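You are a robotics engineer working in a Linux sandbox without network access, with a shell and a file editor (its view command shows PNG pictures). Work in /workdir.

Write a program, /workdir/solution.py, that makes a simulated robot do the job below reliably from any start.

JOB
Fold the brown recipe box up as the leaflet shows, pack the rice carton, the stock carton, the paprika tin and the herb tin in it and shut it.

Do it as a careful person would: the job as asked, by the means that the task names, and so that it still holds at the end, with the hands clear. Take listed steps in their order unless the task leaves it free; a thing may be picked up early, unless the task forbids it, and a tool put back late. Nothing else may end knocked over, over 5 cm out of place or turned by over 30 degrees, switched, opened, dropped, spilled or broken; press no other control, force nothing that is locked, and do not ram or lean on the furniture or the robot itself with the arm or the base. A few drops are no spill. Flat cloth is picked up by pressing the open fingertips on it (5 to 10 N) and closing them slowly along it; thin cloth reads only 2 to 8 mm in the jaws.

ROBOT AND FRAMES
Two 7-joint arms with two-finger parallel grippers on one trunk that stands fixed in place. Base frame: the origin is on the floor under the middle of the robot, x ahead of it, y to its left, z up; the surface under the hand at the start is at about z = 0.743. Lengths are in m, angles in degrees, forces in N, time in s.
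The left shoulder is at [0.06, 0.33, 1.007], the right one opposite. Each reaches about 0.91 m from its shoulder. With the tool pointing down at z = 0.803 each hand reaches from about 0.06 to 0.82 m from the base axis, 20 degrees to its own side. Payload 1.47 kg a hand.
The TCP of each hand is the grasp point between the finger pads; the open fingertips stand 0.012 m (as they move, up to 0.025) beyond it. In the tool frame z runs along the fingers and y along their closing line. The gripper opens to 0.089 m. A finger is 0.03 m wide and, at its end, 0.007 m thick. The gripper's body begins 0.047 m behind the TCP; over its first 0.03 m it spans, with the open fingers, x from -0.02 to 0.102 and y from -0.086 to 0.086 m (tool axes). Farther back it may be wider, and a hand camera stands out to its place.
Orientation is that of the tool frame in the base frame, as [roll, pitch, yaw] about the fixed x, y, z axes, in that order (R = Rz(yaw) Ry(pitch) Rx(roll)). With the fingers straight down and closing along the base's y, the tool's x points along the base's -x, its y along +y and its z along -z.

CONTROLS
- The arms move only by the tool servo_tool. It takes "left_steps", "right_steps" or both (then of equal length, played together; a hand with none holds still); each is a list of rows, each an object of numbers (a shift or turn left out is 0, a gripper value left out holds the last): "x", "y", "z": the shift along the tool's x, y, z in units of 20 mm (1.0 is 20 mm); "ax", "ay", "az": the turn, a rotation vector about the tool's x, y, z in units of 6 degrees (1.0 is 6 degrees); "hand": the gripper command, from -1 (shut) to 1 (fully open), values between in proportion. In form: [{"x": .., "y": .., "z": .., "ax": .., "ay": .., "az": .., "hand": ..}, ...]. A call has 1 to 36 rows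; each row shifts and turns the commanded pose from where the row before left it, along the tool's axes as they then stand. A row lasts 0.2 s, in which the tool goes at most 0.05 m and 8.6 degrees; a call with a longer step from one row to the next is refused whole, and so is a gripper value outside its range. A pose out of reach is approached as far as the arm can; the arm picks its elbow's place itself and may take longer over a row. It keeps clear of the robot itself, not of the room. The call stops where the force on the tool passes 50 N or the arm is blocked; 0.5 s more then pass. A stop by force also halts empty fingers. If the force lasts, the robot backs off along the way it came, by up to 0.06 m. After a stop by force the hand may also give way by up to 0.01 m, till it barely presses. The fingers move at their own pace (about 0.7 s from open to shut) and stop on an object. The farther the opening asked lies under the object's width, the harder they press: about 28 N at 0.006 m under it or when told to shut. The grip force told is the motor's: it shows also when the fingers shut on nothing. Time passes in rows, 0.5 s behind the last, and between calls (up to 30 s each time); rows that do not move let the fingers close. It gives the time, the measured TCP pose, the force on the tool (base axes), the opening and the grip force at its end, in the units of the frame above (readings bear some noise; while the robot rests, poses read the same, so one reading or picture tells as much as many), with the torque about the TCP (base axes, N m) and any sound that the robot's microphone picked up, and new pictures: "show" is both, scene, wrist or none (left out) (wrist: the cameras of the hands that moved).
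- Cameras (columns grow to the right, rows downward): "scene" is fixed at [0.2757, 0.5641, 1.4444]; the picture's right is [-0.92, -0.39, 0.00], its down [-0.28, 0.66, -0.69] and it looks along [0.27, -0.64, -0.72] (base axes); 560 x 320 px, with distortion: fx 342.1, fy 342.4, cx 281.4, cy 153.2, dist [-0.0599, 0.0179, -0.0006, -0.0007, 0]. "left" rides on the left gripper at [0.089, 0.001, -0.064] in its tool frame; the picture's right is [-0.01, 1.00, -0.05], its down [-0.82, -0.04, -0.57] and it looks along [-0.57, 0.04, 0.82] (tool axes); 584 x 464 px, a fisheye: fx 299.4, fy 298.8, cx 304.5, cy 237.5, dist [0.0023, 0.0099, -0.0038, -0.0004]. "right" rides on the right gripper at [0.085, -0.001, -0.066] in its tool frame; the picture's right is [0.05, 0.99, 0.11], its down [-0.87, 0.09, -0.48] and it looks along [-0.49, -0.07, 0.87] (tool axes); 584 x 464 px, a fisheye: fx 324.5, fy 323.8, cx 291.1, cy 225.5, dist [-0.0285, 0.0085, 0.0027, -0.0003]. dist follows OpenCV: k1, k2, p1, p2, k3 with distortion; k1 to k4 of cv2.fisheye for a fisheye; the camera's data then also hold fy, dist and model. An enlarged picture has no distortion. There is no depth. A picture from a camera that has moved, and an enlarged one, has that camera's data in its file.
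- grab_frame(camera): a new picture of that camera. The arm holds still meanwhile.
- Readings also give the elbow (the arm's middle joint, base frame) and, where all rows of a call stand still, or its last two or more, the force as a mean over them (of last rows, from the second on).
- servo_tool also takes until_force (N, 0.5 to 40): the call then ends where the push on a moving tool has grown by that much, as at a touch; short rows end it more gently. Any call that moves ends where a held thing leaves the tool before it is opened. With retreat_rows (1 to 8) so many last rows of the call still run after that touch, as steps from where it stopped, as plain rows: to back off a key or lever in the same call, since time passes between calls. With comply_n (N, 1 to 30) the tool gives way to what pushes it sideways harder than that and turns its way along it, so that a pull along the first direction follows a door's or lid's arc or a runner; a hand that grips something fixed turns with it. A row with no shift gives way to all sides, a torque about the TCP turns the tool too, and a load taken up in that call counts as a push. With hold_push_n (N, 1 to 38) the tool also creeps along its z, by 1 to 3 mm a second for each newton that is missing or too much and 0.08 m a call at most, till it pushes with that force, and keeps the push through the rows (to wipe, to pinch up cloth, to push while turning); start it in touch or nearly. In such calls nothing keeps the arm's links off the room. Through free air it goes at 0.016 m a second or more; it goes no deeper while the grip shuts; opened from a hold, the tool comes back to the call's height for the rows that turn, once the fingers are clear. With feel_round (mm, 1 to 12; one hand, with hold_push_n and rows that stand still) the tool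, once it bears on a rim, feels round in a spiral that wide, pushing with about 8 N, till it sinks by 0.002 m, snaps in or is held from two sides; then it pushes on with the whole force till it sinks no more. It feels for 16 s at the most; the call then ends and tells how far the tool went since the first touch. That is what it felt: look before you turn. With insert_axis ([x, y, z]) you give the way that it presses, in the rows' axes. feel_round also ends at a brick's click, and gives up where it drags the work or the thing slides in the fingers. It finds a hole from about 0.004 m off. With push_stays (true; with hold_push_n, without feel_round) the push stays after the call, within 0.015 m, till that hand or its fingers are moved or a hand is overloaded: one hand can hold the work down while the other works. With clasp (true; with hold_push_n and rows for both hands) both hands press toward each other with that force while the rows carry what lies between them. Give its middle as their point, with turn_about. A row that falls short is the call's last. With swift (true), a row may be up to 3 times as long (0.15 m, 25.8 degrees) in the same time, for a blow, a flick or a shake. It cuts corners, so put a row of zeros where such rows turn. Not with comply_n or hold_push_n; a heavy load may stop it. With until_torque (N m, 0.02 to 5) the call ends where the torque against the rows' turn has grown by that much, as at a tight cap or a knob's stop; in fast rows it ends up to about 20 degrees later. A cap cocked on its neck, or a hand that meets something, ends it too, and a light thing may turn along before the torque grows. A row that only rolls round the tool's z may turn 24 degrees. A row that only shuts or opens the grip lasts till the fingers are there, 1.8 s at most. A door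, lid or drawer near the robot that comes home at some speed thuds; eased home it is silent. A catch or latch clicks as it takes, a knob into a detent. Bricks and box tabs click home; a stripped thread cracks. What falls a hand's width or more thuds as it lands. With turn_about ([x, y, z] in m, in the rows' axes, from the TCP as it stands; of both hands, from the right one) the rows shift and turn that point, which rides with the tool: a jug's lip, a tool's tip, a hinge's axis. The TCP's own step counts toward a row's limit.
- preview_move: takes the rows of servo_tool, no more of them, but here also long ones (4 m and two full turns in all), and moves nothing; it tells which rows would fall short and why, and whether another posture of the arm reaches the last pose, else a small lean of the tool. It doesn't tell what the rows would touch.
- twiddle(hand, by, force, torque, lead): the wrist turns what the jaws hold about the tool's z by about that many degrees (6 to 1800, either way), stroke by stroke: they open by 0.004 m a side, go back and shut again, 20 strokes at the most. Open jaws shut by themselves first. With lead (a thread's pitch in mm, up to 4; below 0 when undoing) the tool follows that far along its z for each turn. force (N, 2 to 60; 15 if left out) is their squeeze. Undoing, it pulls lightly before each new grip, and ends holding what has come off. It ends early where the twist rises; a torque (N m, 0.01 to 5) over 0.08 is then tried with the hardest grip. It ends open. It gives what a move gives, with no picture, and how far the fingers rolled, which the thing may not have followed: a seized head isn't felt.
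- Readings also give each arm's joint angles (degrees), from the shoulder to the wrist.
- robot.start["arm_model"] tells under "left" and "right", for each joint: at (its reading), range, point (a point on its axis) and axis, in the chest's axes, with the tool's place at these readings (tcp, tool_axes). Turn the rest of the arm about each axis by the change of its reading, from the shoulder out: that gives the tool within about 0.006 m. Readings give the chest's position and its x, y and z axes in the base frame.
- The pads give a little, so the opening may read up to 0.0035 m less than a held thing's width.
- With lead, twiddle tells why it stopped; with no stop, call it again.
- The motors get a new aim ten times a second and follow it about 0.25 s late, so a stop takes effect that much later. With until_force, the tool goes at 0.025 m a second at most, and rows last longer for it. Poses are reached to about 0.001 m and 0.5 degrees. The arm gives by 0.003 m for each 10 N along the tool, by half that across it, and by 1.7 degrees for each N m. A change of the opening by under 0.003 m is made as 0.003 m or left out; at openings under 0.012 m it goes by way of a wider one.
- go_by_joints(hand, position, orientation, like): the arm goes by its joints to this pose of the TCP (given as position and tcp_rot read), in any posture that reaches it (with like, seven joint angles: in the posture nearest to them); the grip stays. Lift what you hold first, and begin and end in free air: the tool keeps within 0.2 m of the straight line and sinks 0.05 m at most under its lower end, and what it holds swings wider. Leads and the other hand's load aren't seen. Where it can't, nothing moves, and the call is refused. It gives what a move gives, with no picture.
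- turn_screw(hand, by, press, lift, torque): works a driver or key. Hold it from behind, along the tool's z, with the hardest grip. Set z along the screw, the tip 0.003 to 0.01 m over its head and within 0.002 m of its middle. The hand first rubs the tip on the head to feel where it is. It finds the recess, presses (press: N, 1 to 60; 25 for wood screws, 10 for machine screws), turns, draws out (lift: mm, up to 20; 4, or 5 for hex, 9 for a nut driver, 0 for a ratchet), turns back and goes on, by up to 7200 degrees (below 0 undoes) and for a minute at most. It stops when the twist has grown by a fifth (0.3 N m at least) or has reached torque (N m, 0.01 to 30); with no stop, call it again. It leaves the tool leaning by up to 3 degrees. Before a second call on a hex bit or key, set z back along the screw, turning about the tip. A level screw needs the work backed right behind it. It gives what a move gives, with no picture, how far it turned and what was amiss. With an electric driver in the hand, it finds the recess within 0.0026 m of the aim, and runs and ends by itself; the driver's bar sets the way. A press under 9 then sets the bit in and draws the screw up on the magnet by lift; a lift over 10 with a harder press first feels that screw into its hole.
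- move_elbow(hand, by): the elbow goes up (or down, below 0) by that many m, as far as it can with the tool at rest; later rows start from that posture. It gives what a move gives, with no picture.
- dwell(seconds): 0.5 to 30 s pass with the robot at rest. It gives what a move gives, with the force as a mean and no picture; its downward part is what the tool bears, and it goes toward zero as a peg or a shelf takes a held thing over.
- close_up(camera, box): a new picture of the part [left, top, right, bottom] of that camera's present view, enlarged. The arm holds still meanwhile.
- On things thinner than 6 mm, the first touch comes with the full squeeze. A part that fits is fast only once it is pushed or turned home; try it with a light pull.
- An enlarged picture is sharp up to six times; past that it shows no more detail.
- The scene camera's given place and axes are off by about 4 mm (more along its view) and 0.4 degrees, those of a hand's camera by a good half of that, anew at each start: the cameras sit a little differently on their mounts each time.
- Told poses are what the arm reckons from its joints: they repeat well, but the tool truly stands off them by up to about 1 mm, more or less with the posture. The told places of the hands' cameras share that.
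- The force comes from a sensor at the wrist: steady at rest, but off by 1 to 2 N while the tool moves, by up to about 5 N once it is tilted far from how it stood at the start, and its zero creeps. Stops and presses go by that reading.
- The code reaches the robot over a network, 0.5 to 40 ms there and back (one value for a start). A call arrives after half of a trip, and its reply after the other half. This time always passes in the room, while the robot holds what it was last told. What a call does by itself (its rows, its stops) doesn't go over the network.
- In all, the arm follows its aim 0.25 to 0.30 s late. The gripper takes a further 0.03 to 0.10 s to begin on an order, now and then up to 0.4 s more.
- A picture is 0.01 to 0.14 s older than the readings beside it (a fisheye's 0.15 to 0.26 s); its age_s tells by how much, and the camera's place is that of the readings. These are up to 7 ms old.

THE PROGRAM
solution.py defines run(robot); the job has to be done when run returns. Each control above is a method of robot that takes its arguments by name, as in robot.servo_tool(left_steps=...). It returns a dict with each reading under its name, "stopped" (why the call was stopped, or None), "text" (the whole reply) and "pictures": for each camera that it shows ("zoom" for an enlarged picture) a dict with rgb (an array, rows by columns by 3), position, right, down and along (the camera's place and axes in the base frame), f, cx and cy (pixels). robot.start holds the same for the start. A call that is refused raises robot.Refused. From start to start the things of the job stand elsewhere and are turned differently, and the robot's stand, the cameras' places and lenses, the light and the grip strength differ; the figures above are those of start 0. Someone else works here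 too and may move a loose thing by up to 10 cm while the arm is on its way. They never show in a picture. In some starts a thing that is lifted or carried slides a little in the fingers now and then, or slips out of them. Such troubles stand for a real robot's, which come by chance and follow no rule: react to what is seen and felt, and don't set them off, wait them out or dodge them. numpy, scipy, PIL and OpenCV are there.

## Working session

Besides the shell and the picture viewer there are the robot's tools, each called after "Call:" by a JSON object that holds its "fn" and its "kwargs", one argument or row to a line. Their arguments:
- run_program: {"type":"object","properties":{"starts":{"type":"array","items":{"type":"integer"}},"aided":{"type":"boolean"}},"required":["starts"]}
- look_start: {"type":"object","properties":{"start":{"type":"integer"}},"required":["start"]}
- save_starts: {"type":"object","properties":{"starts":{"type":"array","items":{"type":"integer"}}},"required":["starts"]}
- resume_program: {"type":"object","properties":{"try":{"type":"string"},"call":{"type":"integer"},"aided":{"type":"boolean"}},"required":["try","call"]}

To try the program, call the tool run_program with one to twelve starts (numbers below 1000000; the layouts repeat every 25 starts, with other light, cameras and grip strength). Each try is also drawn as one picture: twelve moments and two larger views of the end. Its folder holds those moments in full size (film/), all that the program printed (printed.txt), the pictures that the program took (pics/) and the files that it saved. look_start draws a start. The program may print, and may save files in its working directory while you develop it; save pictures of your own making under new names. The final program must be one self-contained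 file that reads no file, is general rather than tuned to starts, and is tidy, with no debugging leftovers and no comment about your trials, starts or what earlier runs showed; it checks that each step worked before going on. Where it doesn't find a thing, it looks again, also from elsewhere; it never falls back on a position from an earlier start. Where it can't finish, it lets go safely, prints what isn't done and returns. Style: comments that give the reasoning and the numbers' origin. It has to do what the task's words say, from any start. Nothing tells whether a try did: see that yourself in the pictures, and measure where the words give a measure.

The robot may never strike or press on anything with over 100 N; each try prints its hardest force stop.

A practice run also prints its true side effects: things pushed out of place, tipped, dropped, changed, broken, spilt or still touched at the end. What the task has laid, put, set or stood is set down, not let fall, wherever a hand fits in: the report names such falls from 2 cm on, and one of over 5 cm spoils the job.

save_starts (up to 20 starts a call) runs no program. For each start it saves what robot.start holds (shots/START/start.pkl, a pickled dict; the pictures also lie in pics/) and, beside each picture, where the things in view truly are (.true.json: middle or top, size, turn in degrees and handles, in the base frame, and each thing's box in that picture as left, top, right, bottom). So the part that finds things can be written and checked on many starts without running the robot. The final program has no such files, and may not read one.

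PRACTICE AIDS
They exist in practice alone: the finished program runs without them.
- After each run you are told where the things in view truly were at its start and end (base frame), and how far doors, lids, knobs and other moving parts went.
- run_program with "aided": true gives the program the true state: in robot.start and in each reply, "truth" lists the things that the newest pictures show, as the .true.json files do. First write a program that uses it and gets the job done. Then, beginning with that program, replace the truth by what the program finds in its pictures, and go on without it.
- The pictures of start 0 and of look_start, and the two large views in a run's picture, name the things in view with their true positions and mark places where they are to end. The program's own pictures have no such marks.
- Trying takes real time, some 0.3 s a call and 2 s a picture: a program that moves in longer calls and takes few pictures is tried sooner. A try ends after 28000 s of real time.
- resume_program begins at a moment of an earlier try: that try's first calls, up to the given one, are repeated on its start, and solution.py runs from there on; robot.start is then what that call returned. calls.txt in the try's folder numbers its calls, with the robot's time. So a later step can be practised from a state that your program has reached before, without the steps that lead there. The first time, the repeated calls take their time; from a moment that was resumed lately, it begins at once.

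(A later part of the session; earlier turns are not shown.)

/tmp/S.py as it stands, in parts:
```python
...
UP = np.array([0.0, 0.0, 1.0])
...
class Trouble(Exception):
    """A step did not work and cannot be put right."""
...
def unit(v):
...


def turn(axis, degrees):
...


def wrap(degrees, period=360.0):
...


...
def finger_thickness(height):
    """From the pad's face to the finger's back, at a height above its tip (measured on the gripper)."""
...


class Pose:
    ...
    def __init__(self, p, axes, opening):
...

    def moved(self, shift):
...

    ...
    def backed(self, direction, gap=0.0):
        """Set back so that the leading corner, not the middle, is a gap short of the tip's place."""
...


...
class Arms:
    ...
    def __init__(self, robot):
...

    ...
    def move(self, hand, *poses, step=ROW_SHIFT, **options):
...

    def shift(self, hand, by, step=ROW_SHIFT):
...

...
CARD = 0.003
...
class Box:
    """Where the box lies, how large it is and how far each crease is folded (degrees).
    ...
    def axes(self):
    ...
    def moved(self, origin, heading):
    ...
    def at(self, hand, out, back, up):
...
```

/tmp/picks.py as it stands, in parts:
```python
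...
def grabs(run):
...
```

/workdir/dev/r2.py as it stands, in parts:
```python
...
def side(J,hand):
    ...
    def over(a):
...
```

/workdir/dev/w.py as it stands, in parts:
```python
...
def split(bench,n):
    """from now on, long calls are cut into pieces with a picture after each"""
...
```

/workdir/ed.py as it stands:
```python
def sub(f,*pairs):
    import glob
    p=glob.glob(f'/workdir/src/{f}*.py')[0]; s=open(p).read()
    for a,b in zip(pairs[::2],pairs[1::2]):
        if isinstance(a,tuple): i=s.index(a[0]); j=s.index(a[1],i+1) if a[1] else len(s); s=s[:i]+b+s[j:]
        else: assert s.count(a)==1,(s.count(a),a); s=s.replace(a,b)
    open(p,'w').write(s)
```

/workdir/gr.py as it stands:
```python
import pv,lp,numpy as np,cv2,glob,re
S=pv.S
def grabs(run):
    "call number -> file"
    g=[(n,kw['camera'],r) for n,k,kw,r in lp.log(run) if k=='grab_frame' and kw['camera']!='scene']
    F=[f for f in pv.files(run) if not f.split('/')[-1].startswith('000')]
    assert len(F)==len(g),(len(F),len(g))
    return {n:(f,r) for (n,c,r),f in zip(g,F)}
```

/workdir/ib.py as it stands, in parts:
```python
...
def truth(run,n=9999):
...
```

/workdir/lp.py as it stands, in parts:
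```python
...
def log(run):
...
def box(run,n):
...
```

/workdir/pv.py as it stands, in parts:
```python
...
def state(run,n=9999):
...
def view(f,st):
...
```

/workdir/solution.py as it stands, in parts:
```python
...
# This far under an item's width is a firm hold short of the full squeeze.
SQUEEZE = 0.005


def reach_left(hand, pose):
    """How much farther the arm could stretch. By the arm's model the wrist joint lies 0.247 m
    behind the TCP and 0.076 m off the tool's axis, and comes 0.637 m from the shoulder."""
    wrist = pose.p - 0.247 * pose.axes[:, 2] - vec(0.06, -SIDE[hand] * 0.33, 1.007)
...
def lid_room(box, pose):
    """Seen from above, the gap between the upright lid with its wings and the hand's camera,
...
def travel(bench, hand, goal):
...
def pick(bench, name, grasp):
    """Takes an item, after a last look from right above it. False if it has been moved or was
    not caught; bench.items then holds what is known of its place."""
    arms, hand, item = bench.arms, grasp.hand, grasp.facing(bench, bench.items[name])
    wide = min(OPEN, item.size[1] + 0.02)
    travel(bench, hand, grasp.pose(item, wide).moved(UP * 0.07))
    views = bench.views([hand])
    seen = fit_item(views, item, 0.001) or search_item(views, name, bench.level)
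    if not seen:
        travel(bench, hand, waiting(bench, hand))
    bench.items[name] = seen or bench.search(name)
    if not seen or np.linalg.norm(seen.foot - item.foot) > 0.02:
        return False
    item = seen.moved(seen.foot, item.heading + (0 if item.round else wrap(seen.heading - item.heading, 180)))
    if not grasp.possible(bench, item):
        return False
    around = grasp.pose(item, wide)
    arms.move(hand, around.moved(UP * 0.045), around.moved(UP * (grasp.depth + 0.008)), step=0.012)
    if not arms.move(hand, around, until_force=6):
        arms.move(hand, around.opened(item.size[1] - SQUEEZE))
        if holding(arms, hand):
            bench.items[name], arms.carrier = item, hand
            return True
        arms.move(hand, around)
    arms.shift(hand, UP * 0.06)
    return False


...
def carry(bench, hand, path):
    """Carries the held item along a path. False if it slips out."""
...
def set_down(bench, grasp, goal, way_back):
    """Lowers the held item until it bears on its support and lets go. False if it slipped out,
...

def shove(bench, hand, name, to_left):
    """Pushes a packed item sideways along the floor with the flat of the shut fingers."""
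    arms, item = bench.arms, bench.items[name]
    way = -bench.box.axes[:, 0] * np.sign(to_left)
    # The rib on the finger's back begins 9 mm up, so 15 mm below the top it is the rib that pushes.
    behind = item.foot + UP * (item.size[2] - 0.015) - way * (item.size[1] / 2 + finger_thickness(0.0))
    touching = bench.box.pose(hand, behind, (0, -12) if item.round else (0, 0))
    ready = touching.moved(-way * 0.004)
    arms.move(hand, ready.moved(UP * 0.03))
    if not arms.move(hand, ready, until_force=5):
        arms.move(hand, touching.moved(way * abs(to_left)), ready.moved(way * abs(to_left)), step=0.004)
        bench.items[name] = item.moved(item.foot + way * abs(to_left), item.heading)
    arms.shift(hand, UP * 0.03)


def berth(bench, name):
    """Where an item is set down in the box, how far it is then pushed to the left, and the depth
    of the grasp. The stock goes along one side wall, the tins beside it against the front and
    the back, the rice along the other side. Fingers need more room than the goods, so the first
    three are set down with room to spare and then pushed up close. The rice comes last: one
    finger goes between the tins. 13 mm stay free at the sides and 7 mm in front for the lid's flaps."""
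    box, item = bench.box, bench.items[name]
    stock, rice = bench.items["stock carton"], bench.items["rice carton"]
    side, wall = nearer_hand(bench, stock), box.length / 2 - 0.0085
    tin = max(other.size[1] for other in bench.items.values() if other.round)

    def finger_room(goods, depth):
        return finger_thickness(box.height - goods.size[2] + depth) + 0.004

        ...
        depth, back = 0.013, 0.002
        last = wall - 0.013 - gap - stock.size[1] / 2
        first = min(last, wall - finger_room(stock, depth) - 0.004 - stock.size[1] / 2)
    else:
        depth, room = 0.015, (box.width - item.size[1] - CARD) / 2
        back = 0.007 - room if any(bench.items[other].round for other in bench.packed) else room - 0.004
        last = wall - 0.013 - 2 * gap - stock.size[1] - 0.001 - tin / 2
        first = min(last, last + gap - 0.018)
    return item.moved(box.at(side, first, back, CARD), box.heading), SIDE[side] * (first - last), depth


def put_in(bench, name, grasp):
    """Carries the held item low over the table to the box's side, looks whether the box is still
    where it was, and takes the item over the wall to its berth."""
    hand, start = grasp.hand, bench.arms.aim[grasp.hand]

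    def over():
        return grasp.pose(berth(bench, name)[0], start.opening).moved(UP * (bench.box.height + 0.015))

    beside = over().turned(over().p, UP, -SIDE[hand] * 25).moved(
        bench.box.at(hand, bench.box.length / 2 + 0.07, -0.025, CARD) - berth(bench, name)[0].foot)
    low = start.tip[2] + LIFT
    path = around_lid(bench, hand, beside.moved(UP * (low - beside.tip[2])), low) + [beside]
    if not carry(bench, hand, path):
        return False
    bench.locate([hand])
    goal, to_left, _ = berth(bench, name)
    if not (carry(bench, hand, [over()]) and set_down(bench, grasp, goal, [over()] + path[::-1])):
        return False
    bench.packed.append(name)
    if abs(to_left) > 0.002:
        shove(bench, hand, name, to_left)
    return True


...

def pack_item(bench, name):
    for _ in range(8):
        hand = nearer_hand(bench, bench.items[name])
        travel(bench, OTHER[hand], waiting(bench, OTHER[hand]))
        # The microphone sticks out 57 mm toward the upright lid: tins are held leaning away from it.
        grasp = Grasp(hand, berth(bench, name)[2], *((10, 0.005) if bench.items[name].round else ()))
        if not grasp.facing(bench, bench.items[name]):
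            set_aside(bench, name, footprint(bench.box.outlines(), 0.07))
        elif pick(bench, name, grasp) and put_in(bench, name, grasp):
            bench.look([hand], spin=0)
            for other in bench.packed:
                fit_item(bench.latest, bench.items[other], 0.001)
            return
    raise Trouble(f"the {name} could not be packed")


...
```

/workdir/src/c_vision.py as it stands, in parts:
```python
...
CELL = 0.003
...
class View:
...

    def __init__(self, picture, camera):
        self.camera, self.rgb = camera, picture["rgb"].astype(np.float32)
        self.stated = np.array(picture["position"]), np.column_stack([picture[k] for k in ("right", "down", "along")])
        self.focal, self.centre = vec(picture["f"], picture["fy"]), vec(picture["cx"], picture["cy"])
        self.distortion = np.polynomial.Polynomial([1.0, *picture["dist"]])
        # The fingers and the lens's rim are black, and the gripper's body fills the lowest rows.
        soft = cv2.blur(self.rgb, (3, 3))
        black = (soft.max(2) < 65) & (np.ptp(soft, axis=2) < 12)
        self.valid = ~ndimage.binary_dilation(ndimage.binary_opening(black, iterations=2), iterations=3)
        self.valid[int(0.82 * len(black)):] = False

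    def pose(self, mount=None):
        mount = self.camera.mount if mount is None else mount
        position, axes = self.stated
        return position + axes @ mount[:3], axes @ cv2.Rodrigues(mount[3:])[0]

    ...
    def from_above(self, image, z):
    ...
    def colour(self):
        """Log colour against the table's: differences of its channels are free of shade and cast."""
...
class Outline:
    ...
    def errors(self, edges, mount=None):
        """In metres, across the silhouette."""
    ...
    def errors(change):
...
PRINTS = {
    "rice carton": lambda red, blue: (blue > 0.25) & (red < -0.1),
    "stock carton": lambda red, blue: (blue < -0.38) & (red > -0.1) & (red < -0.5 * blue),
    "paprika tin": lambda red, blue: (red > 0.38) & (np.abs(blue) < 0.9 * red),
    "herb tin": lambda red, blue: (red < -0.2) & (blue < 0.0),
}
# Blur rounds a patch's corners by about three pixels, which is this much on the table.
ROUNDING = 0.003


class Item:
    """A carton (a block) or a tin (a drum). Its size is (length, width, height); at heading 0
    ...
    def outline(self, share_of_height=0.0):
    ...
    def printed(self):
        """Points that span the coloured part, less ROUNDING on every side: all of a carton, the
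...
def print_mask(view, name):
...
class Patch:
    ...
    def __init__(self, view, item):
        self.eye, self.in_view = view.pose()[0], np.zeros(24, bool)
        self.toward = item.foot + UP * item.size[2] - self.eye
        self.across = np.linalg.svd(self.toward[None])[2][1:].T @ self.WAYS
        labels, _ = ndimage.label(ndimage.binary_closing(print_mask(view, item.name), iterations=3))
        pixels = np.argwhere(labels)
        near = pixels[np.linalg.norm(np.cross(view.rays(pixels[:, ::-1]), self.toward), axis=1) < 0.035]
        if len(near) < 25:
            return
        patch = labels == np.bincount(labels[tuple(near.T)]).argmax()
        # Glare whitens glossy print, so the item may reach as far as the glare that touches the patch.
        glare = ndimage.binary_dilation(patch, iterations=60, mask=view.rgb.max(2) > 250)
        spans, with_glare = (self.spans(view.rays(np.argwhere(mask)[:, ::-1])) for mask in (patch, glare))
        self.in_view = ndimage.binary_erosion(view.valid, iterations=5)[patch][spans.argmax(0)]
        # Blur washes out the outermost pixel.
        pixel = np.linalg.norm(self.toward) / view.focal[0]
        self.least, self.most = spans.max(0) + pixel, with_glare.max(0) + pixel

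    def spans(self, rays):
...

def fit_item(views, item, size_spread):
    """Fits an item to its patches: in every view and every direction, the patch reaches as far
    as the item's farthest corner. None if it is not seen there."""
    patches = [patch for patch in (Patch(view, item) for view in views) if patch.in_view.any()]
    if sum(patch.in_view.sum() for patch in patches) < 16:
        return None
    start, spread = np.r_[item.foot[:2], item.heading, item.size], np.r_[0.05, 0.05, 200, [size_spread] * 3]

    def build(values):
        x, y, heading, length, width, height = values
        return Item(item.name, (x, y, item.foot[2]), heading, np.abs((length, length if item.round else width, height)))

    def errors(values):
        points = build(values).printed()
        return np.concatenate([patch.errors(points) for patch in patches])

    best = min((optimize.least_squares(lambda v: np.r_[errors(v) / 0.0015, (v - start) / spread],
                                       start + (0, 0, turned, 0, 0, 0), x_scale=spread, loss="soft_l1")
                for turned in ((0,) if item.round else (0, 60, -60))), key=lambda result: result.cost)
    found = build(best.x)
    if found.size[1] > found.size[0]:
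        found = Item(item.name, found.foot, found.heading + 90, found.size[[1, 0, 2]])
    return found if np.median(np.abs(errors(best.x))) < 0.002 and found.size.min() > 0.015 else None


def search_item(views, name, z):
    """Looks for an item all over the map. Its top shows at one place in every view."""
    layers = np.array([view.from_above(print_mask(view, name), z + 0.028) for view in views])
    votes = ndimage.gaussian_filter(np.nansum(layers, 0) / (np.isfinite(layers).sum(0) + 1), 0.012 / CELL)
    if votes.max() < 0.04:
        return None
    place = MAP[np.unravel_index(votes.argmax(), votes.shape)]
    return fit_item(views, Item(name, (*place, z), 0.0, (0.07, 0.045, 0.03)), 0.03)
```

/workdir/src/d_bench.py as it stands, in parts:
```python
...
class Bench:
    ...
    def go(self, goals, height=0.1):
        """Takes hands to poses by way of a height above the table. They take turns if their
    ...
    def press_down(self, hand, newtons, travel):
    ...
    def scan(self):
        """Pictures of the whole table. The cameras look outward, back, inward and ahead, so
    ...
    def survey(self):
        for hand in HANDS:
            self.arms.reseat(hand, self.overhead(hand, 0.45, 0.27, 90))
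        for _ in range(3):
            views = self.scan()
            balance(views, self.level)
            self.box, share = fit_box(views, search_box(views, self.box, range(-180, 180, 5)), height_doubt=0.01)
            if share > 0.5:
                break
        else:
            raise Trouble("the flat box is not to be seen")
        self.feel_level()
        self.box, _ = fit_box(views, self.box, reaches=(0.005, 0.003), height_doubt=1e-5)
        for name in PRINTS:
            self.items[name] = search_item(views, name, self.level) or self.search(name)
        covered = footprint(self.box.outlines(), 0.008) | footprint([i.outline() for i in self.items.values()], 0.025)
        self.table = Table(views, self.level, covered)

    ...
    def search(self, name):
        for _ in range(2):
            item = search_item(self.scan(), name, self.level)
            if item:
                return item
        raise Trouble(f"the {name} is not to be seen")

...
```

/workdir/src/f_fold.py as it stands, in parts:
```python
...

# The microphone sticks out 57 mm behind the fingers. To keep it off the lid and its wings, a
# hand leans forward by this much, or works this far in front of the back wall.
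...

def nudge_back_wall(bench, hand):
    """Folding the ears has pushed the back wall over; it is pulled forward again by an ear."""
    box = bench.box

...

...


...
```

View /workdir/v/a.png

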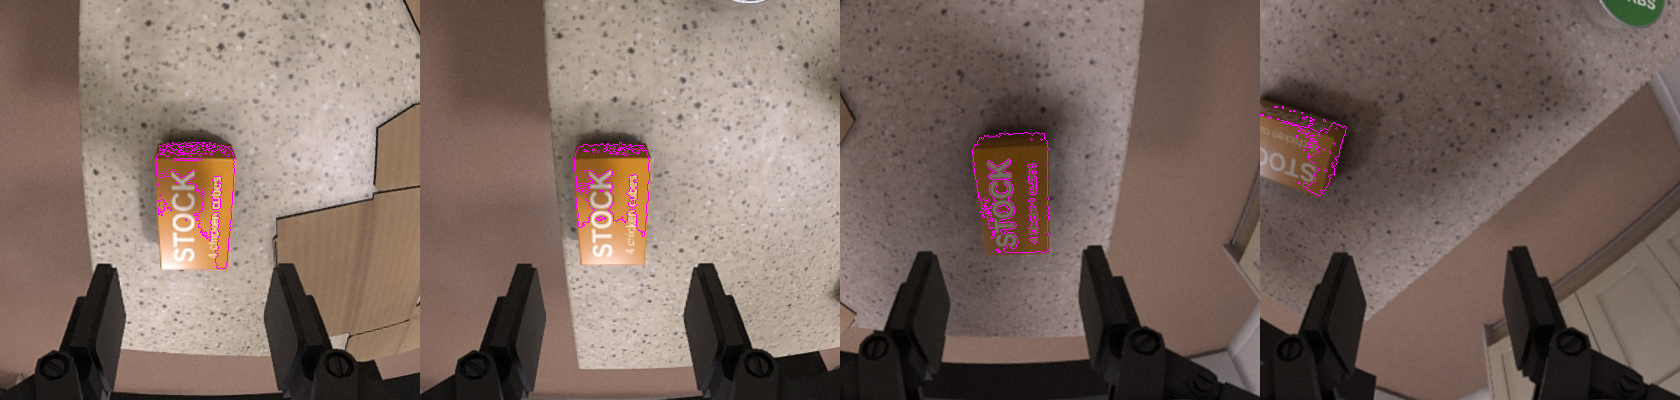

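```bash
cd /workdir; python lp.py 051_start200 272 280 r; python lp.py 051_start223 223 231 | cut -c1-150;  python lp.py 051_start223 306 314 | cut -c1-150; python sm.py 051 | cut -c1-250
```

```text
[212.3 131.7  62.6] [480.9 -44.2 743.2] -3.1
272 551s 17r |R 298.2 187.2 91.1 w69.8 g0 F -0.1 -0.1 0.6  
274 552s 5r |R 298.0 187.3 44.1 w69.8 g0 F -0.5 -0.5 0.7  
275 554s 1r |R 297.9 187.1 21.2 w69.8 g0 F -0.7 -0.2 0.7  
276 555s 1r |R 298.4 187.7 16.4 w44.1 g0 F -0.6 -0.3 0.6  
277 556s 1r |R 297.9 187.1 21.2 w69.8 g0 F -0.7 -0.4 0.6  
278 557s 2r |R 298.0 186.5 80.8 w69.8 g0 F -0.3 -0.2 0.4  
279 558s 3r |R 297.8 186.9 81.3 w69.8 g0 F -0.2 -0.0 0.6  
280 559s 3r |R 297.6 187.4 91.7 w69.8 g0 F -0.5 -0.1 0.4  
[203.2 132.7  65.7] [485.8  28.6 737. ] -0.8
223 471s 20r |L -300.0 -89.3 196.2 w0.0 g21 F 0.2 0.3 0.0 |R 328.4 40.2 91.0 w55.9 g0 F 0.5 0.2 0.4  
225 473s 6r |L -300.0 -89.3 196.2 w0.0 g21 F 0.3 0.3 0.0 |R 330.4 38.9 41.8 w55.9 g0 F 0.2 0.4 0.0  
226 474s 1r |L -300.0 -89.3 196.2 w0.0 g21 F 0.2 0.2 0.1 |R 330.3 39.4 20.9 w55.9 g0 F 0.4 0.2 0.3  
227 476s 1r |L -300.0 -89.3 196.2 w0.0 g21 F 0.3 0.2 0.0 |R 330.4 39.3 18.5 w39.6 g16 F 0.3 0.3 0.4  
228 479s 20r |L -300.0 -89.3 196.2 w0.0 g21 F 0.2 0.2 0.0 |R 212.7 -7.9 60.4 w33.7 g0 F 0.3 0.2 0.4  stopped in row 14 (right hand): the held
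229 480s 3r |L -300.0 -89.3 196.2 w0.0 g21 F 0.3 0.1 0.0 |R 212.8 -8.0 60.4 w33.7 g0 F 0.3 0.1 0.2  
230 484s 13r |L -300.1 -89.6 195.4 w0.0 g21 F 0.4 0.1 -0.1 |R 329.9 39.5 91.3 w59.7 g0 F 0.4 0.3 0.2  
[203.2 132.7  65.7] [488.4  29.  737. ] -1.3
306 611s 20r |L -333.2 86.5 89.8 w70.0 g0 F 0.3 0.2 0.2 |R 360.2 -80.1 195.5 w0.0 g21 F 0.1 0.6 0.4  
308 612s 5r |L -332.7 84.6 43.3 w70.0 g0 F 0.2 0.4 0.2 |R 360.2 -80.1 195.5 w0.0 g21 F 0.1 0.6 0.5  
309 614s 1r |L -332.3 84.9 19.5 w70.0 g0 F 0.2 0.1 0.1 |R 360.2 -80.1 195.4 w0.0 g20 F 0.1 0.8 0.5  
310 615s 1r |L -332.3 84.9 15.3 w48.5 g9 F -0.0 0.5 0.1 |R 360.2 -80.1 195.4 w0.0 g20 F 0.1 0.5 0.4  
311 621s 36r |L -282.3 -25.1 56.5 w45.2 g0 F 0.1 0.3 0.1 |R 360.2 -80.1 195.4 w0.0 g21 F 0.2 0.8 0.3  stopped in row 28 (left hand): the held 
312 622s 3r |L -282.1 -25.1 56.3 w45.2 g0 F -0.0 0.2 0.1 |R 361.7 -80.5 195.4 w0.0 g21 F -0.0 0.8 0.3  
313 627s 23r |L -331.8 84.2 89.6 w70.7 g0 F 0.1 0.2 -0.1 |R 361.7 -80.4 195.5 w0.0 g21 F -0.1 0.6 0.2  
200 406 789s |LASkASkASkslsl|W|E|S|P/kv/kv/ppkv/pyk|G|Ztk  Stopped: the lid's flaps stand on something inside
201 412 867s |LASkASkslsl|W|E|S|P/kv/kv/kv/k|G|Ztktktk ['357:rice  moved 10', '357:stock moved 16', '357:papri moved 14', '357:herb  moved 13', '381:rice  moved 9', '381:stock moved 13', '381:papri moved 12', '381:herb  moved 12', '406:rice  moved 8'
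202 372 744s |LASkASkslsl|W|E|S|P/kv/kv/kv/k|G|Ztk  OK
203 384 748s |LASkASkslslsl|W|E|S|P/kv/kv/kv/k|G|Ztk  OK
204 364 727s |LASkASkslsl|W|E|S|P/k/kv/kv/k|G|Ztk  OK
206 384 736s |LASkslslsl|W|E|S|P/kv/kv/kv/k|G|Ztk  OK
222 376 722s |LASkslsl|W|E|S|P/kv/kv/kv/k|G|Ztk ['374:rice  moved 8'] OK
223 420 825s |LASkASkslsl|W|E|S|P/pypkv/kv/kv/pypk|G|Ztk ['418:stock moved 8', '418:papri moved 8'] OK
```

```bash
cd /workdir && cat > it.py <<'E'
"""it.py: item fits on saved pictures against the truth"""
import pv,gr,lp,numpy as np,glob,re,sys,pickle,os
from multiprocessing import Pool
S=pv.S
def err(r,t): return None if r is None else np.r_[(r.foot-t['centre'])[:2]*1000,0 if r.round else S.wrap(r.heading-t['yaw']-90,180),(r.size-np.array(t['size'])[[1,0,2]])*1000]
def one(run):
    try: G=gr.grabs(run); st=pv.state(run)
    except Exception as e: return [],[]
    ns=sorted(G)
    if ns[0]>10: return [],[]
    z=st['box'].origin[2]; V=[pv.view(G[n][0],st) for n in ns[:8]]; T={t['name']:t for n in ns[:8] for t in G[n][1].get('truth') or []}
    if not T: return [],[]
    I={k:S.search_item(V,k,z) for k in S.PRINTS}; A=[(run,0,k,err(I[k],T[k])) for k in I]; B=[]
    L=open(f'runs/{run}/dev.txt').read().split('\n')
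    for i,l in enumerate(L):
        if '> pick' in l and (m:=re.match(r'\[(\d+) \d+s\]   item (\w+ \w+)',next(x for x in L[i+1:] if '#' not in x))):
            n,k=int(m[1]),m[2]; t={t['name']:t for t in G[n][1]['truth']}.get(k)
            if t and I[k]: B.append((run,n,k,err(S.fit_item([pv.view(G[n][0],st)],I[k].moved((t['centre'][0]+.003,t['centre'][1]-.003,z),t['yaw']+93),SP),t)))
    return A,B
SP=float(sys.argv[1]) if len(sys.argv)>1 else .001
if __name__=='__main__':
    runs=[d[5:] for d in sorted(glob.glob('runs/0*')) if int(d[5:8])>=46 and os.path.exists(d+'/log.pkl')]
    R=Pool(2).map(one,runs); np.set_printoptions(precision=1,suppress=True,linewidth=200)
    for tag,X in(('survey',sum((r[0] for r in R),[])),('pick',sum((r[1] for r in R),[]))):
        for k in S.PRINTS:
            E=np.array([x[3] for x in X if x[2]==k and x[3] is not None]); d=np.hypot(E[:,0],E[:,1])
            print(tag,k[:5],len(E),'pos rms %.1f max %.1f yaw max %.0f'%(np.sqrt((d**2).mean()),d.max(),abs(E[:,2]).max()),'size',E[:,3:].mean(0),E[:,3:].std(0),abs(E[:,3:]).max(0))
        print('  bad',[(x[0][:3]+x[0][9:],x[1],x[2][:2],x[3] if x[3] is None else x[3][:3].round().tolist()) for x in X if x[3] is None or np.hypot(*x[3][:2])>3.5 or abs(x[3][2])>3])
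E
time python it.py
```

```text
survey rice  19 pos rms 1.2 max 2.3 yaw max 1 size [0.8 0.3 2.2] [0.7 0.9 1.1] [2.  2.1 4.5]
survey stock 19 pos rms 1.8 max 5.0 yaw max 3 size [ 0.1 -1.4  2.1] [1.2 2.3 1.4] [2.2 8.6 5.2]
survey papri 19 pos rms 1.2 max 2.3 yaw max 0 size [-0.2 -0.2  0.9] [0.6 0.6 0.5] [1.2 1.2 1.7]
survey herb  19 pos rms 1.2 max 2.2 yaw max 0 size [0.2 0.2 0.7] [0.8 0.8 0.6] [1.7 1.7 1.7]
  bad [('048109', 0, 'st', [2.0, -5.0, -3.0])]
pick rice  31 pos rms 1.2 max 2.4 yaw max 1 size [0.6 0.7 1.9] [0.6 0.8 1. ] [1.7 2.  4.3]
pick stock 22 pos rms 4.8 max 17.1 yaw max 86 size [-2.2 -0.9  2.3] [6.9 1.5 1.9] [27.8  4.5  5.4]
pick papri 27 pos rms 1.4 max 2.7 yaw max 0 size [-0.6 -0.6  1. ] [0.4 0.4 0.4] [1.1 1.1 1.7]
pick herb  18 pos rms 1.1 max 2.2 yaw max 0 size [-0.5 -0.5  0.7] [0.6 0.6 0.6] [1.7 1.7 1.5]
  bad [('051201', 30, 'st', [4.0, -3.0, 9.0]), ('051201', 212, 'st', [10.0, -1.0, 0.0]), ('051223', 31, 'st', [3.0, -2.0, 3.0]), ('051223', 231, 'st', [7.0, -15.0, -86.0]), ('051223', 314, 'ri', None)]
real	0m25.497s
user	0m44.963s
sys	0m3.251s
```

```bash
cd /workdir && cp -r src /tmp/src_054 && python - <<'E'
from ed import sub
sub('c_',
'''        return np.log((self.rgb + 4) / (self.camera.white + 4))
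''','''        return np.log((self.rgb + 4) / (self.camera.white + 4))

    @property
    def chroma(self):
        """Log red and log blue over green."""
        return self.colour[..., ::2] - self.colour[..., 1:2]
''',
'''    red, green, blue = np.moveaxis(view.colour, 2, 0)
    return ndimage.binary_opening(PRINTS[name](red - green, blue - green), np.ones((2, 2))) & view.valid
''','''    return ndimage.binary_opening(PRINTS[name](*np.moveaxis(view.chroma, 2, 0)), np.ones((2, 2))) & view.valid
''',
'''        # Glare whitens glossy print, so the item may reach as far as the glare that touches the patch.
        glare = ndimage.binary_dilation(patch, iterations=60, mask=view.rgb.max(2) > 250)
''','''        # Glare pales glossy print, so the item may reach as far as a trace of its hue or the glare does.
        pale = cv2.blur(view.chroma, (3, 3)) @ unit(view.chroma[patch].mean(0)) > 0.15
        glare = ndimage.binary_dilation(patch, iterations=70, mask=pale | (view.rgb.max(2) > 250))
''',
'''        self.least, self.most = spans.max(0) + pixel, with_glare.max(0) + pixel
''','''        self.least = spans.max(0) + pixel
        self.most = np.maximum(self.least, with_glare.max(0))
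''',
'''        return (spans - 0.9 * np.clip(spans, self.least, self.most) - 0.1 * self.least)[self.in_view]
''','''        within = np.clip(spans, self.least, self.most)
        # Between these bounds the item's edge is most likely near one of them.
        doubt = np.minimum(within - self.least, self.most - within)
        return (spans - within + 0.1 * doubt)[self.in_view]
''')
E
python it.py 0.0001
```

```text
survey rice  19 pos rms 1.2 max 2.2 yaw max 1 size [1.  0.6 2.1] [0.7 0.8 1. ] [2.1 1.7 4.2]
survey stock 19 pos rms 1.3 max 3.2 yaw max 1 size [0.9 0.3 1.9] [1.  1.1 1. ] [3.2 3.5 4.3]
survey papri 19 pos rms 1.2 max 2.3 yaw max 0 size [0.2 0.2 0.9] [0.5 0.5 0.5] [1.6 1.6 1.9]
survey herb  19 pos rms 1.2 max 2.2 yaw max 0 size [0.2 0.2 0.7] [0.8 0.8 0.6] [1.7 1.7 1.7]
  bad []
pick rice  31 pos rms 1.3 max 2.5 yaw max 1 size [1.  0.7 2. ] [0.5 0.7 0.9] [2.  1.7 4.2]
pick stock 22 pos rms 2.3 max 7.5 yaw max 6 size [0.9 0.3 2.2] [1.2 0.9 1.1] [3.2 3.5 4.3]
pick papri 27 pos rms 1.5 max 2.7 yaw max 0 size [-0. -0.  1.] [0.5 0.5 0.4] [1.6 1.6 1.9]
pick herb  18 pos rms 1.1 max 2.2 yaw max 0 size [0.1 0.1 0.8] [0.9 0.9 0.6] [1.7 1.7 1.7]
  bad [('051200', 31, 'st', [-2.0, -3.0, 0.0]), ('051223', 231, 'st', [7.0, -3.0, -6.0]), ('051223', 314, 'ri', None)]
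```

```bash
cd /workdir && python - <<'E'
from ed import sub
sub('c_',
('    def printed(self):','def print_mask'),'''    def printed(self):
        """Points that span the coloured part of the top and of the whole, less ROUNDING on every
        side. A carton is printed all over, a tin only inside its rim."""
        size = self.size * (0.955 if self.round else 1) - 2 * ROUNDING
        core = Item(self.name, self.foot + UP * (self.size[2] if self.round else ROUNDING), self.heading, size)
        if self.round:
            return core.outline(), core.outline()
        return core.outline(1.0), np.vstack([core.outline(1.0), core.outline()])


''',
'''    def errors(self, points):
        spans = self.spans(points - self.eye).max(0) + ROUNDING
''','''    def errors(self, top, whole):
        """Sides that lie in the shade lose their colour, so the patch may end anywhere on them."""
        spans = np.clip(self.least, *(self.spans(points - self.eye).max(0) + ROUNDING for points in (top, whole)))
''',
'patch.errors(points) for','patch.errors(*points) for')
E
sed -n '/def printed/,/def print_mask/p' src/c_vision.py | tail -5; python it.py 0.0001
cat > /tmp/ins.py <<'E'
import pv,gr,lp,numpy as np,it
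S=pv.S; np.set_printoptions(precision=1,suppress=True)
st=pv.state('051_start200'); st['items']['herb tin'].size=st['items']['paprika tin'].size
g=[(n,r) for n,k,kw,r in lp.log('053_start200') if k=='grab_frame' and kw['camera']!='scene']
for (n,r),f in zip(g,(371,379,388,397)):
    v=pv.view(f'runs/053_start200/pics/{f}_left.png',st); v.valid[:]=True; T={t['name']:t for t in r['truth']}
    print([(k[:2],(e:=it.err(S.fit_item([v],i,1e-4),T[k])) is None or e[:3]) for k,i in st['items'].items()])
E
python - < /tmp/ins.py
```

```text
            return core.outline(), core.outline()
        return core.outline(1.0), np.vstack([core.outline(1.0), core.outline()])


def print_mask(view, name):
survey rice  19 pos rms 1.1 max 1.8 yaw max 1 size [1.8 1.7 1.3] [0.6 0.7 0.7] [2.7 2.9 2.6]
survey stock 19 pos rms 1.4 max 4.0 yaw max 2 size [1.5 1.4 1.3] [1.  1.5 0.9] [3.5 6.7 2.8]
survey papri 19 pos rms 1.2 max 2.3 yaw max 0 size [0.2 0.2 0.9] [0.5 0.5 0.5] [1.6 1.6 1.9]
survey herb  19 pos rms 1.2 max 2.2 yaw max 0 size [0.2 0.2 0.7] [0.8 0.8 0.6] [1.7 1.7 1.7]
  bad [('051202', 0, 'st', [4.0, 2.0, -2.0])]
pick rice  31 pos rms 1.4 max 2.8 yaw max 1 size [1.8 1.7 1.2] [0.5 0.6 0.7] [2.7 2.9 2.6]
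pick stock 22 pos rms 3.0 max 9.2 yaw max 7 size [1.4 1.2 1.6] [1.2 1.4 1. ] [3.5 6.6 2.8]
pick papri 27 pos rms 1.5 max 2.7 yaw max 0 size [-0. -0.  1.] [0.5 0.5 0.4] [1.6 1.6 1.9]
pick herb  18 pos rms 1.1 max 2.2 yaw max 0 size [0.1 0.1 0.8] [0.9 0.9 0.6] [1.7 1.7 1.7]
  bad [('0468', 28, 'st', [4.0, -2.0, 2.0]), ('048108', 33, 'st', [4.0, -0.0, 2.0]), ('051200', 31, 'st', [-2.0, -3.0, 0.0]), ('051202', 228, 'st', [4.0, -0.0, -2.0]), ('051223', 231, 'st', [8.0, -4.0, -7.0]), ('051223', 314, 'ri', None)]
[('ri', array([-0.1, -1.5,  1.3])), ('st', array([ 1.2, -0.3,  2.1])), ('pa', array([0.3, 0.8, 0. ])), ('he', array([0.6, 0.8, 0. ]))]
[('ri', array([ 1.5, -3.4,  1.5])), ('st', True), ('pa', array([ 2.1, -0.3,  0. ])), ('he', array([ 1.5, -0.5,  0. ]))]
[('ri', array([ 0.2, -1.5,  1.1])), ('st', True), ('pa', array([-0.5,  0.9,  0. ])), ('he', array([0.1, 1. , 0. ]))]
[('ri', array([-1.7, -3.5,  1.2])), ('st', True), ('pa', array([-1. , -0.8,  0. ])), ('he', array([-0.4, -0.7,  0. ]))]
```

```bash
cd /workdir && python - <<'E'
import pv,gr,numpy as np,cv2
S=pv.S; ims=[]
st=pv.state('051_start200')
for f in (371,379,397):
    v=pv.view(f'runs/053_start200/pics/{f}_left.png',st); v.valid[:]=True
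    im=np.clip(255*(v.rgb[...,::-1]/255)**.7,0,255).astype(np.uint8).copy()
    for k,c in zip(S.PRINTS,((255,255,0),(255,0,255),(0,255,255),(0,255,0))):
        m=S.print_mask(v,k); cv2.drawContours(im,cv2.findContours(m.astype(np.uint8),cv2.RETR_LIST,cv2.CHAIN_APPROX_NONE)[0],-1,c,1)
    ims.append(cv2.resize(im[:340,150:450],None,fx=1.6,fy=1.6,interpolation=0))
cv2.imwrite('v/a.png',np.hstack(ims))
E
```

```text
(no output)
```

View /workdir/v/a.png

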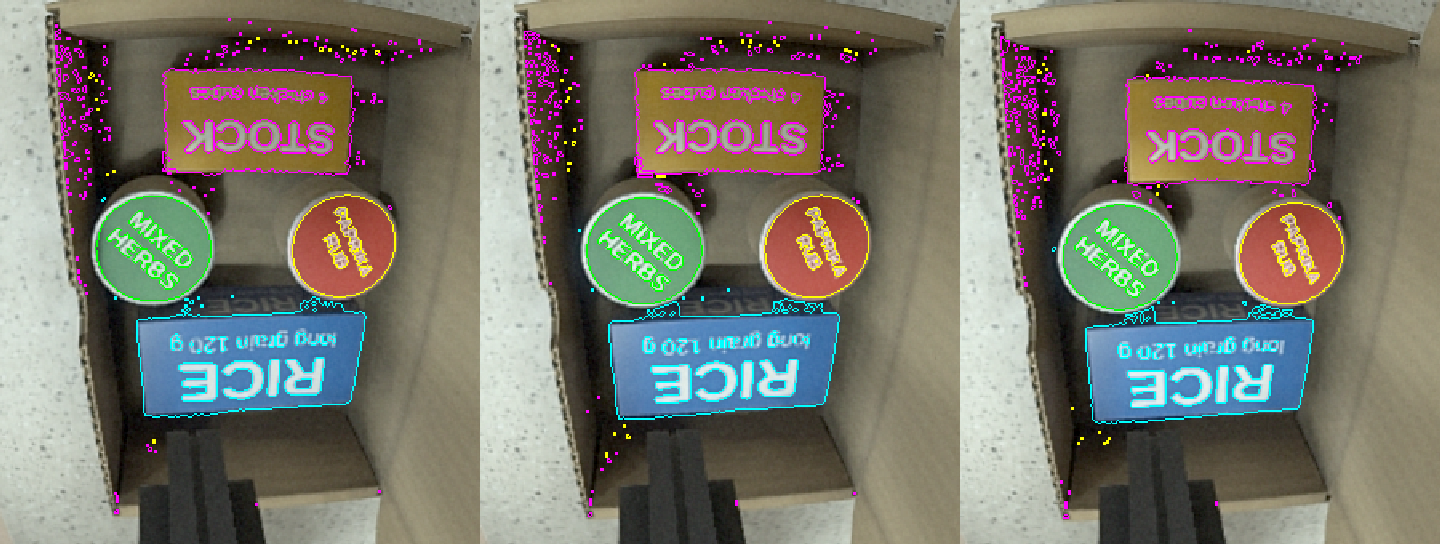

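```bash
cd /workdir && python - <<'E'
import lp,re,glob,numpy as np,ib
np.set_printoptions(precision=1,suppress=True,linewidth=200)
for n,k,kw,r in lp.log('053_start200'):
    if 342<=n<=348 or 334<=n<=339:
        if 'left_position' in r: print(n,np.array(r['left_position'])*1000,r['left_force'])
for d in sorted(glob.glob('runs/051_*')):
    t=open(d+'/dev.txt').read(); t=t[t.index('> pack\n'):t.index('> fold_wings')]
    print(d[14:],' '.join('(%s)'%re.sub(r'\s+','',m) for m in re.findall(r'fit 1 .*?err \(array\(\[(.*?)\]',t)))
    n=int(re.findall(r'\[(\d+) ',t)[-1])+3; T=ib.truth(d[5:],n); B=lp.box(d[5:],n); b=T['brown recipe box']; S=lp.S; A=S.turn(S.UP,b['yaw']); o=[]
    for k in ('stock carton','paprika tin','herb tin','rice carton'):
        x=T[k]; p=(np.array(x['centre'])-b['centre'])@A*1000; s=np.array(x['size'])*1000; a=S.wrap(x['yaw']-b['yaw'],180)
        e=s[:2]/2 if 'tin' in k else np.abs(S.turn(S.UP,a)[:2,:2])@s[:2]/2
        o.append(f"{k[:2]} f{p[1]-e[1]+B.width*500-1.5:.0f} b{B.width*500-1.5-p[1]-e[1]:.0f}"+('' if 'tin' in k else f" s{B.length*500-8.5-abs(p[0])-e[0]:.0f} y{a:.0f}"))
    print('    ',' | '.join(o))
E
```

```text
334 [482.6  16.9 805.7] [0.2, -0.2, 0.1]
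335 [482.9  17.2 796.3] [0.2, -0.6, 0.1]
336 [482.9  17.2 796.1] [-1.2, 0.5, 3.5]
337 [490.6  15.5 795.9] [-2.7, -0.5, 4.6]
338 [490.8  17.1 813.3] [-0.1, 0.0, -0.4]
339 [395.8 -54.4 897.4] [0.3, -0.4, -0.1]
342 [479.3 -89.6 811.5] [0.2, -0.4, 0.3]
343 [479.3 -89.3 802.1] [-0.2, -0.2, 1.0]
344 [478.9 -89.3 802.1] [1.0, 0.2, 2.1]
345 [479.  -89.3 802. ] [-0.4, 0.9, 4.0]
346 [478.7 -95.1 802. ] [0.0, 2.2, 4.6]
347 [478.6 -95.9 819.3] [0.4, -0.2, -0.1]
348 [395.5 -52.6 896.9] [0.1, -0.3, -0.3]
200 (-2.,0.3) (-0.7,-0.5) (0.3,0.8) (-0.1,-0.2) (0.6,0.4) (0.2,-0.) (-1.5,-0.) (-0.7,-0.5)
     st f31 b27 s16 y0 | pa f77 b2 | he f0 b79 | ri f17 b12 s28 y0
201 (-0.,-0.2) (0.6,0.1) (0.9,2.2) (1.2,0.3) (-0.5,0.2) (0.7,0.2) (1.,0.5) (0.,0.2)
     st f49 b23 s16 y-1 | pa f91 b3 | he f4 b90 | ri f19 b15 s30 y-1
202 (0.6,-0.6) (1.1,1.7) (1.4,1.) (1.8,1.2) (0.2,0.5) (0.7,1.9) (-0.6,1.8) (0.9,1.3)
     st f34 b33 s22 y0 | pa f80 b5 | he f7 b78 | ri f14 b15 s29 y1
203 (2.2,0.6) (1.,-0.3) (0.2,-1.2) (1.,-0.1) (-1.,-2.5) (0.5,-2.3) (0.2,-2.3) (0.9,-2.2)
     st f32 b27 s17 y-1 | pa f81 b5 | he f7 b78 | ri f15 b8 s34 y0
204 (-0.7,3.4) (0.2,1.7) (1.9,-1.7) (1.3,-0.7) (-1.4,2.7) (-1.4,1.6) (1.1,-1.4) (1.5,-1.)
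     st f36 b31 s22 y-2 | pa f88 b2 | he f4 b86 | ri f20 b13 s30 y0
206 (0.6,0.1) (-0.2,-0.3) (0.9,1.2) (-0.,0.5) (0.8,1.5) (0.2,0.5) (-0.7,-0.6) (0.2,-0.3)
     st f37 b35 s16 y0 | pa f93 b3 | he f8 b88 | ri f27 b23 s23 y0
222 (1.7,-0.3) (1.3,-0.2) (0.6,0.5) (1.9,0.3) (2.1,0.9) (1.,1.5) (2.1,1.4) (1.4,1.2)
     st f32 b29 s16 y1 | pa f79 b2 | he f8 b73 | ri f17 b9 s28 y0
223 (0.4,1.) (1.1,0.7) (-0.5,-0.3) (0.8,0.2) (-0.1,1.) (1.4,1.) (-1.4,-0.1) (1.1,-0.7)
     st f33 b25 s17 y0 | pa f80 b3 | he f7 b76 | ri f17 b15 s29 y0
```

```bash
cd /workdir && python - <<'E'
from ed import sub
sub('c_',
'''    def __init__(self, picture, camera):
        self.camera, self.rgb = camera, picture["rgb"].astype(np.float32)
''','''    def __init__(self, picture, camera):
        self.camera, self.rgb, self.shaded = camera, picture["rgb"].astype(np.float32), False
''',
'''    def pose(self, mount=None):
''','''    def allow_for_shade(self):
        """For a view into the box: its shadows are as black as the fingers, and their grain looks like colour."""
        self.rgb[cv2.blur(self.rgb, (3, 3)).max(2) < 50] = 0.2 * self.camera.white
        self.valid[:], self.shaded = True, True

    def pose(self, mount=None):
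''',
'''        self.eye, self.in_view = view.pose()[0], np.zeros(24, bool)
''','''        self.eye, self.shaded, self.in_view = view.pose()[0], view.shaded, np.zeros(24, bool)
''',
'''        """Sides that lie in the shade lose their colour, so the patch may end anywhere on them."""
        spans = np.clip(self.least, *(self.spans(points - self.eye).max(0) + ROUNDING for points in (top, whole)))
''','''        top, spans = (self.spans(points - self.eye).max(0) + ROUNDING for points in (top, whole))
        if self.shaded:
            # Dark sides lose their colour, so the patch may end anywhere on them.
            spans = np.clip(self.least, top, spans)
''',
'def fit_item(views, item, size_spread):','def fit_item(views, item, size_spread=KNOWN):',
'''ROUNDING = 0.003
''','''ROUNDING = 0.003
# How far a size may change in a fit. One view cannot tell size from distance; only a scan measures it.
KNOWN, UNKNOWN = 0.0001, 0.03
''',
('def search_item(','    if votes.max()'),'''def search_item(views, item, size_spread=KNOWN):
    """Looks for an item all over the map. Its top shows at one place in every view."""
    layers = np.array([view.from_above(print_mask(view, item.name), item.foot[2] + item.size[2]) for view in views])
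    votes = ndimage.gaussian_filter(np.nansum(layers, 0) / (np.isfinite(layers).sum(0) + 1), 0.012 / CELL)
''',
'''    return fit_item(views, Item(name, (*place, z), 0.0, (0.07, 0.045, 0.03)), 0.03)
''','''    return fit_item(views, item.moved((*place, item.foot[2]), item.heading), size_spread)


def measure_item(views, name, z):
    """Finds an item and its size in a scan, starting from a size between a tin's and a carton's."""
    return search_item(views, Item(name, (0, 0, z), 0.0, (0.07, 0.045, 0.029)), UNKNOWN)
''')
sub('d_','search_item(views, name, self.level)','measure_item(views, name, self.level)','search_item(self.scan(), name','measure_item(self.scan(), name')
sub('e_',
'fit_item(views, item, 0.001) or search_item(views, name, bench.level)','fit_item(views, item) or search_item(views, item)',
('def shove(','def berth'),'''def shove(bench, hand, item, shift):
    """Pushes a packed item sideways along the floor with the flat of the shut fingers."""
    arms, way = bench.arms, unit(shift)
    # The rib on the finger's back begins 9 mm up, so 15 mm below the top it is the rib that pushes.
    behind = item.foot + UP * (item.size[2] - 0.015) - way * (item.size[1] / 2 + finger_thickness(0.0))
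    touching = bench.box.pose(hand, behind, (0, -12) if item.round else (0, 0))
    ready = touching.moved(-way * 0.004)
    arms.move(hand, ready.moved(UP * 0.07), ready.moved(UP * 0.03), step=0.02)
    if not arms.move(hand, ready, until_force=5):
        arms.move(hand, touching.moved(shift), ready.moved(shift), step=0.004)
        bench.items[item.name] = item.moved(item.foot + shift, item.heading)
    arms.shift(hand, UP * 0.03)


def drag(bench, hand, item, shift):
    """Slides a packed item by a press on its top, so light that the box stays where it is."""
    arms, box = bench.arms, bench.box
    near_lid = (item.foot + shift - box.origin) @ box.axes[:, 1] > 0.005
    bench.go({hand: box.pose(hand, item.foot + UP * item.size[2], (0, -12 * near_lid)).backed(-UP, 0.008)})
    if arms.move(hand, arms.aim[hand].moved(-UP * 0.02), until_force=2):
        bench.press_down(hand, 4, 0.006)
        arms.shift(hand, shift + 0.001 * unit(shift), step=0.003)
        bench.items[item.name] = item.moved(item.foot + shift, item.heading)
    arms.shift(hand, UP * 0.02)


''',
'''Where an item is set down in the box, how far it is then pushed to the left, and the depth
    of the grasp. The stock goes along one side wall, the tins beside it against the front and
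    the back, the rice along the other side. Fingers need more room than the goods, so the first
    three are set down with room to spare and then pushed up close. The rice comes last: one
    finger goes between the tins. 13 mm stay free at the sides and 7 mm in front for the lid's flaps."""''',
'''Where an item is set down in the box, the shift by which it is then pushed, and the depth
    of the grasp. The stock goes along one side wall, the tins beside it near the front and the
    back, the rice along the other side. Fingers need more room than the goods, so the first
    three are set down with room to spare and then pushed up close. The rice comes last: one
    finger goes between the tins. 13 mm stay free at the sides for the lid's wings."""''',
'SIDE[side] * (first - last), depth','box.way(side, last - first, 0, 0), depth',
('    goal, to_left, _ = berth','def pack_item'),'''    return carry(bench, hand, [over()]) and set_down(bench, grasp, berth(bench, name)[0], [over()] + path[::-1])


def look_inside(bench, hand, names):
    """Those of the named goods that are seen in the box, from right over its front wall. A place
    that is known to 2 or 3 mm from setting the item down is only replaced if it is clearly wrong."""
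    box, inside = bench.box, []
    travel(bench, hand, box.pose(hand, box.at(hand, 0, box.width / 2 - 0.07, 0.13), OFF_LID))
    views = bench.views([hand])
    views[0].allow_for_shade()
    for name in names:
        known = bench.items[name]
        guess = known.moved((*known.foot[:2], bench.level + CARD), box.heading)
        seen = fit_item(views, guess) or search_item(views, guess)
        if seen and (np.abs((seen.foot - box.origin) @ box.axes) < np.array(box.size) / 2).all():
            inside.append(name)
            if np.linalg.norm(seen.foot - known.foot) > 0.006:
                bench.items[name] = seen
    return inside


def stow(bench, hand, name):
    """Brings an item that lies in the box to its final place."""
    goal, push, _ = berth(bench, name)
    for _ in range(3):
        item = bench.items[name]
        if np.linalg.norm(goal.foot - item.foot) > 0.006:
            drag(bench, hand, item, goal.foot - item.foot)
            look_inside(bench, hand, [name])
    if np.linalg.norm(push) > 0.002:
        shove(bench, hand, bench.items[name], push)
    bench.packed.append(name)


''',
('        elif pick(bench, name, grasp) and put_in','    raise Trouble(f"the {name} could not be packed'),'''        elif pick(bench, name, grasp):
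            # What slips out of the fingers on the way may have fallen into the box, too.
            placed = put_in(bench, name, grasp)
            if look_inside(bench, hand, [name]) or placed:
                stow(bench, hand, name)
                return hand
''',
'''        pack_item(bench, name)
''','''        hand = pack_item(bench, name)
    # The lid's tuck goes down behind the front wall, and goods creep that way whenever the box slides.
    box = bench.box
    look_inside(bench, hand, bench.packed)
    for item in list(bench.items.values()):
        gap = ((item.outline() - box.origin) @ box.axes[:, 1]).min() + (box.width - CARD) / 2
        if gap < 0.008:
            drag(bench, hand, item, (0.015 - gap) * box.axes[:, 1])
''',
'''SQUEEZE = 0.005
''','''SQUEEZE = 0.005
# The microphone sticks out 57 mm behind the fingers. To keep it off the lid and its wings, a
# hand leans forward by this much, or works this far in front of the back wall.
OFF_LID = (0, -8)
BEFORE_LID = 0.088
''',
"        # The microphone sticks out 57 mm toward the upright lid: tins are held leaning away from it.\n","        # One tin goes right by the upright lid, so tins are held leaning away from it.\n")
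sub('f_',('# The microphone sticks out 57 mm behind','def nudge_back_wall'),'')
E
sed -i 's/S.search_item(V,k,z)/S.measure_item(V,k,z)/' it.py; python it.py .0001 | grep -v -e papri -e herb; cat f2.sh; sed -n 1,40p pk.py | cut -c1-220; python - <<'E'
import pv,numpy as np
S=pv.S
for W in (.126,.147):
    b=S.Box((.48,0,.74),0,(.2,W,.06),{'back':90})
    print(S.lid_room(b,b.pose('left',b.at('left',0,W/2-.07,.13),S.OFF_LID)))
E
```

```text
survey rice  19 pos rms 1.2 max 2.2 yaw max 1 size [1.  0.6 2.1] [0.7 0.8 1. ] [2.1 1.7 4.2]
survey stock 19 pos rms 1.3 max 3.2 yaw max 1 size [0.9 0.3 1.9] [1.  1.2 1. ] [3.2 3.6 4.3]
  bad []
pick rice  31 pos rms 1.3 max 2.5 yaw max 1 size [1.  0.7 2. ] [0.5 0.7 0.9] [2.1 1.7 4.2]
pick stock 22 pos rms 2.3 max 7.5 yaw max 6 size [0.9 0.3 2.2] [1.1 0.9 1.1] [3.2 3.5 4.3]
  bad [('051200', 31, 'st', [-2.0, -3.0, 0.0]), ('051223', 231, 'st', [7.0, -3.0, -6.0]), ('051223', 314, 'ri', None)]
#!/bin/bash
# f2.sh first last [pattern]
(python fk2.py .30 .04 6 196 126 57 $1 $2 > /tmp/o1 &  python fk2.py .425 -.04 -6 226 146 67 $1 $2 > /tmp/o2; wait); for f in /tmp/o1 /tmp/o2; do sed -n "/${3:-.}/,\$p" $f | sed -E 's/ (lo|lt|li|lfe|lbe|ro|rt|ri|rfe|rbe)=(8[5-9]|9[0-4])//g; s/ [LR].link\/[a-z]+:[2-5]//g' | cut -c1-220; done
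import rep,vt,tr,numpy as np,sys,cv2
S=rep.load('a_base','b_box','c_vision','d_bench','e_goods','f_fold'); vt.S=S
ims=[]
for i in map(int,sys.argv[1:]):
    T=tr.truth(i); b=S.Bench.__new__(S.Bench); b.box=vt.tbox(i); b.packed=[]
    b.items={n:S.Item(n,(*T[n]['centre'][:2],b.level),T[n]['yaw']+90,np.array(T[n]['size'])[[1,0,2]]) for n in S.PRINTS if n in T}
    V,C=vt.views([f'/workdir/shots/{i}/pics/000_{h}.png' for h in S.HANDS]); S.balance(V,b.level)
    b.table=S.Table(V,b.level,S.footprint(b.box.outlines(),.008)|S.footprint([x.outline() for x in b.items.values()],.025)); tb=[]
    S.set_aside=lambda b,n,t:tb.append(t); S.clear_the_way(b)
    im=np.nan_to_num(S.fuse([v.from_above(v.rgb,b.level) for v in V])); im[tb[0]]*=(1,.7,.7); im[b.table.depth(S.MAP)<0]*=.5
    r=np.minimum(*[np.hypot(S.MAP[...,0]-.06,S.MAP[...,1]-y) for y in(.33,-.33)]); im[abs(r-.695)<.002]=(0,0,255); im[abs(r-.82)<.002]=(0,255,255)
    ims.append(im.astype(np.uint8)[::-1,::-1])
vt.save(ims,3)
0.02619368715924461
0.026193687159244597
```

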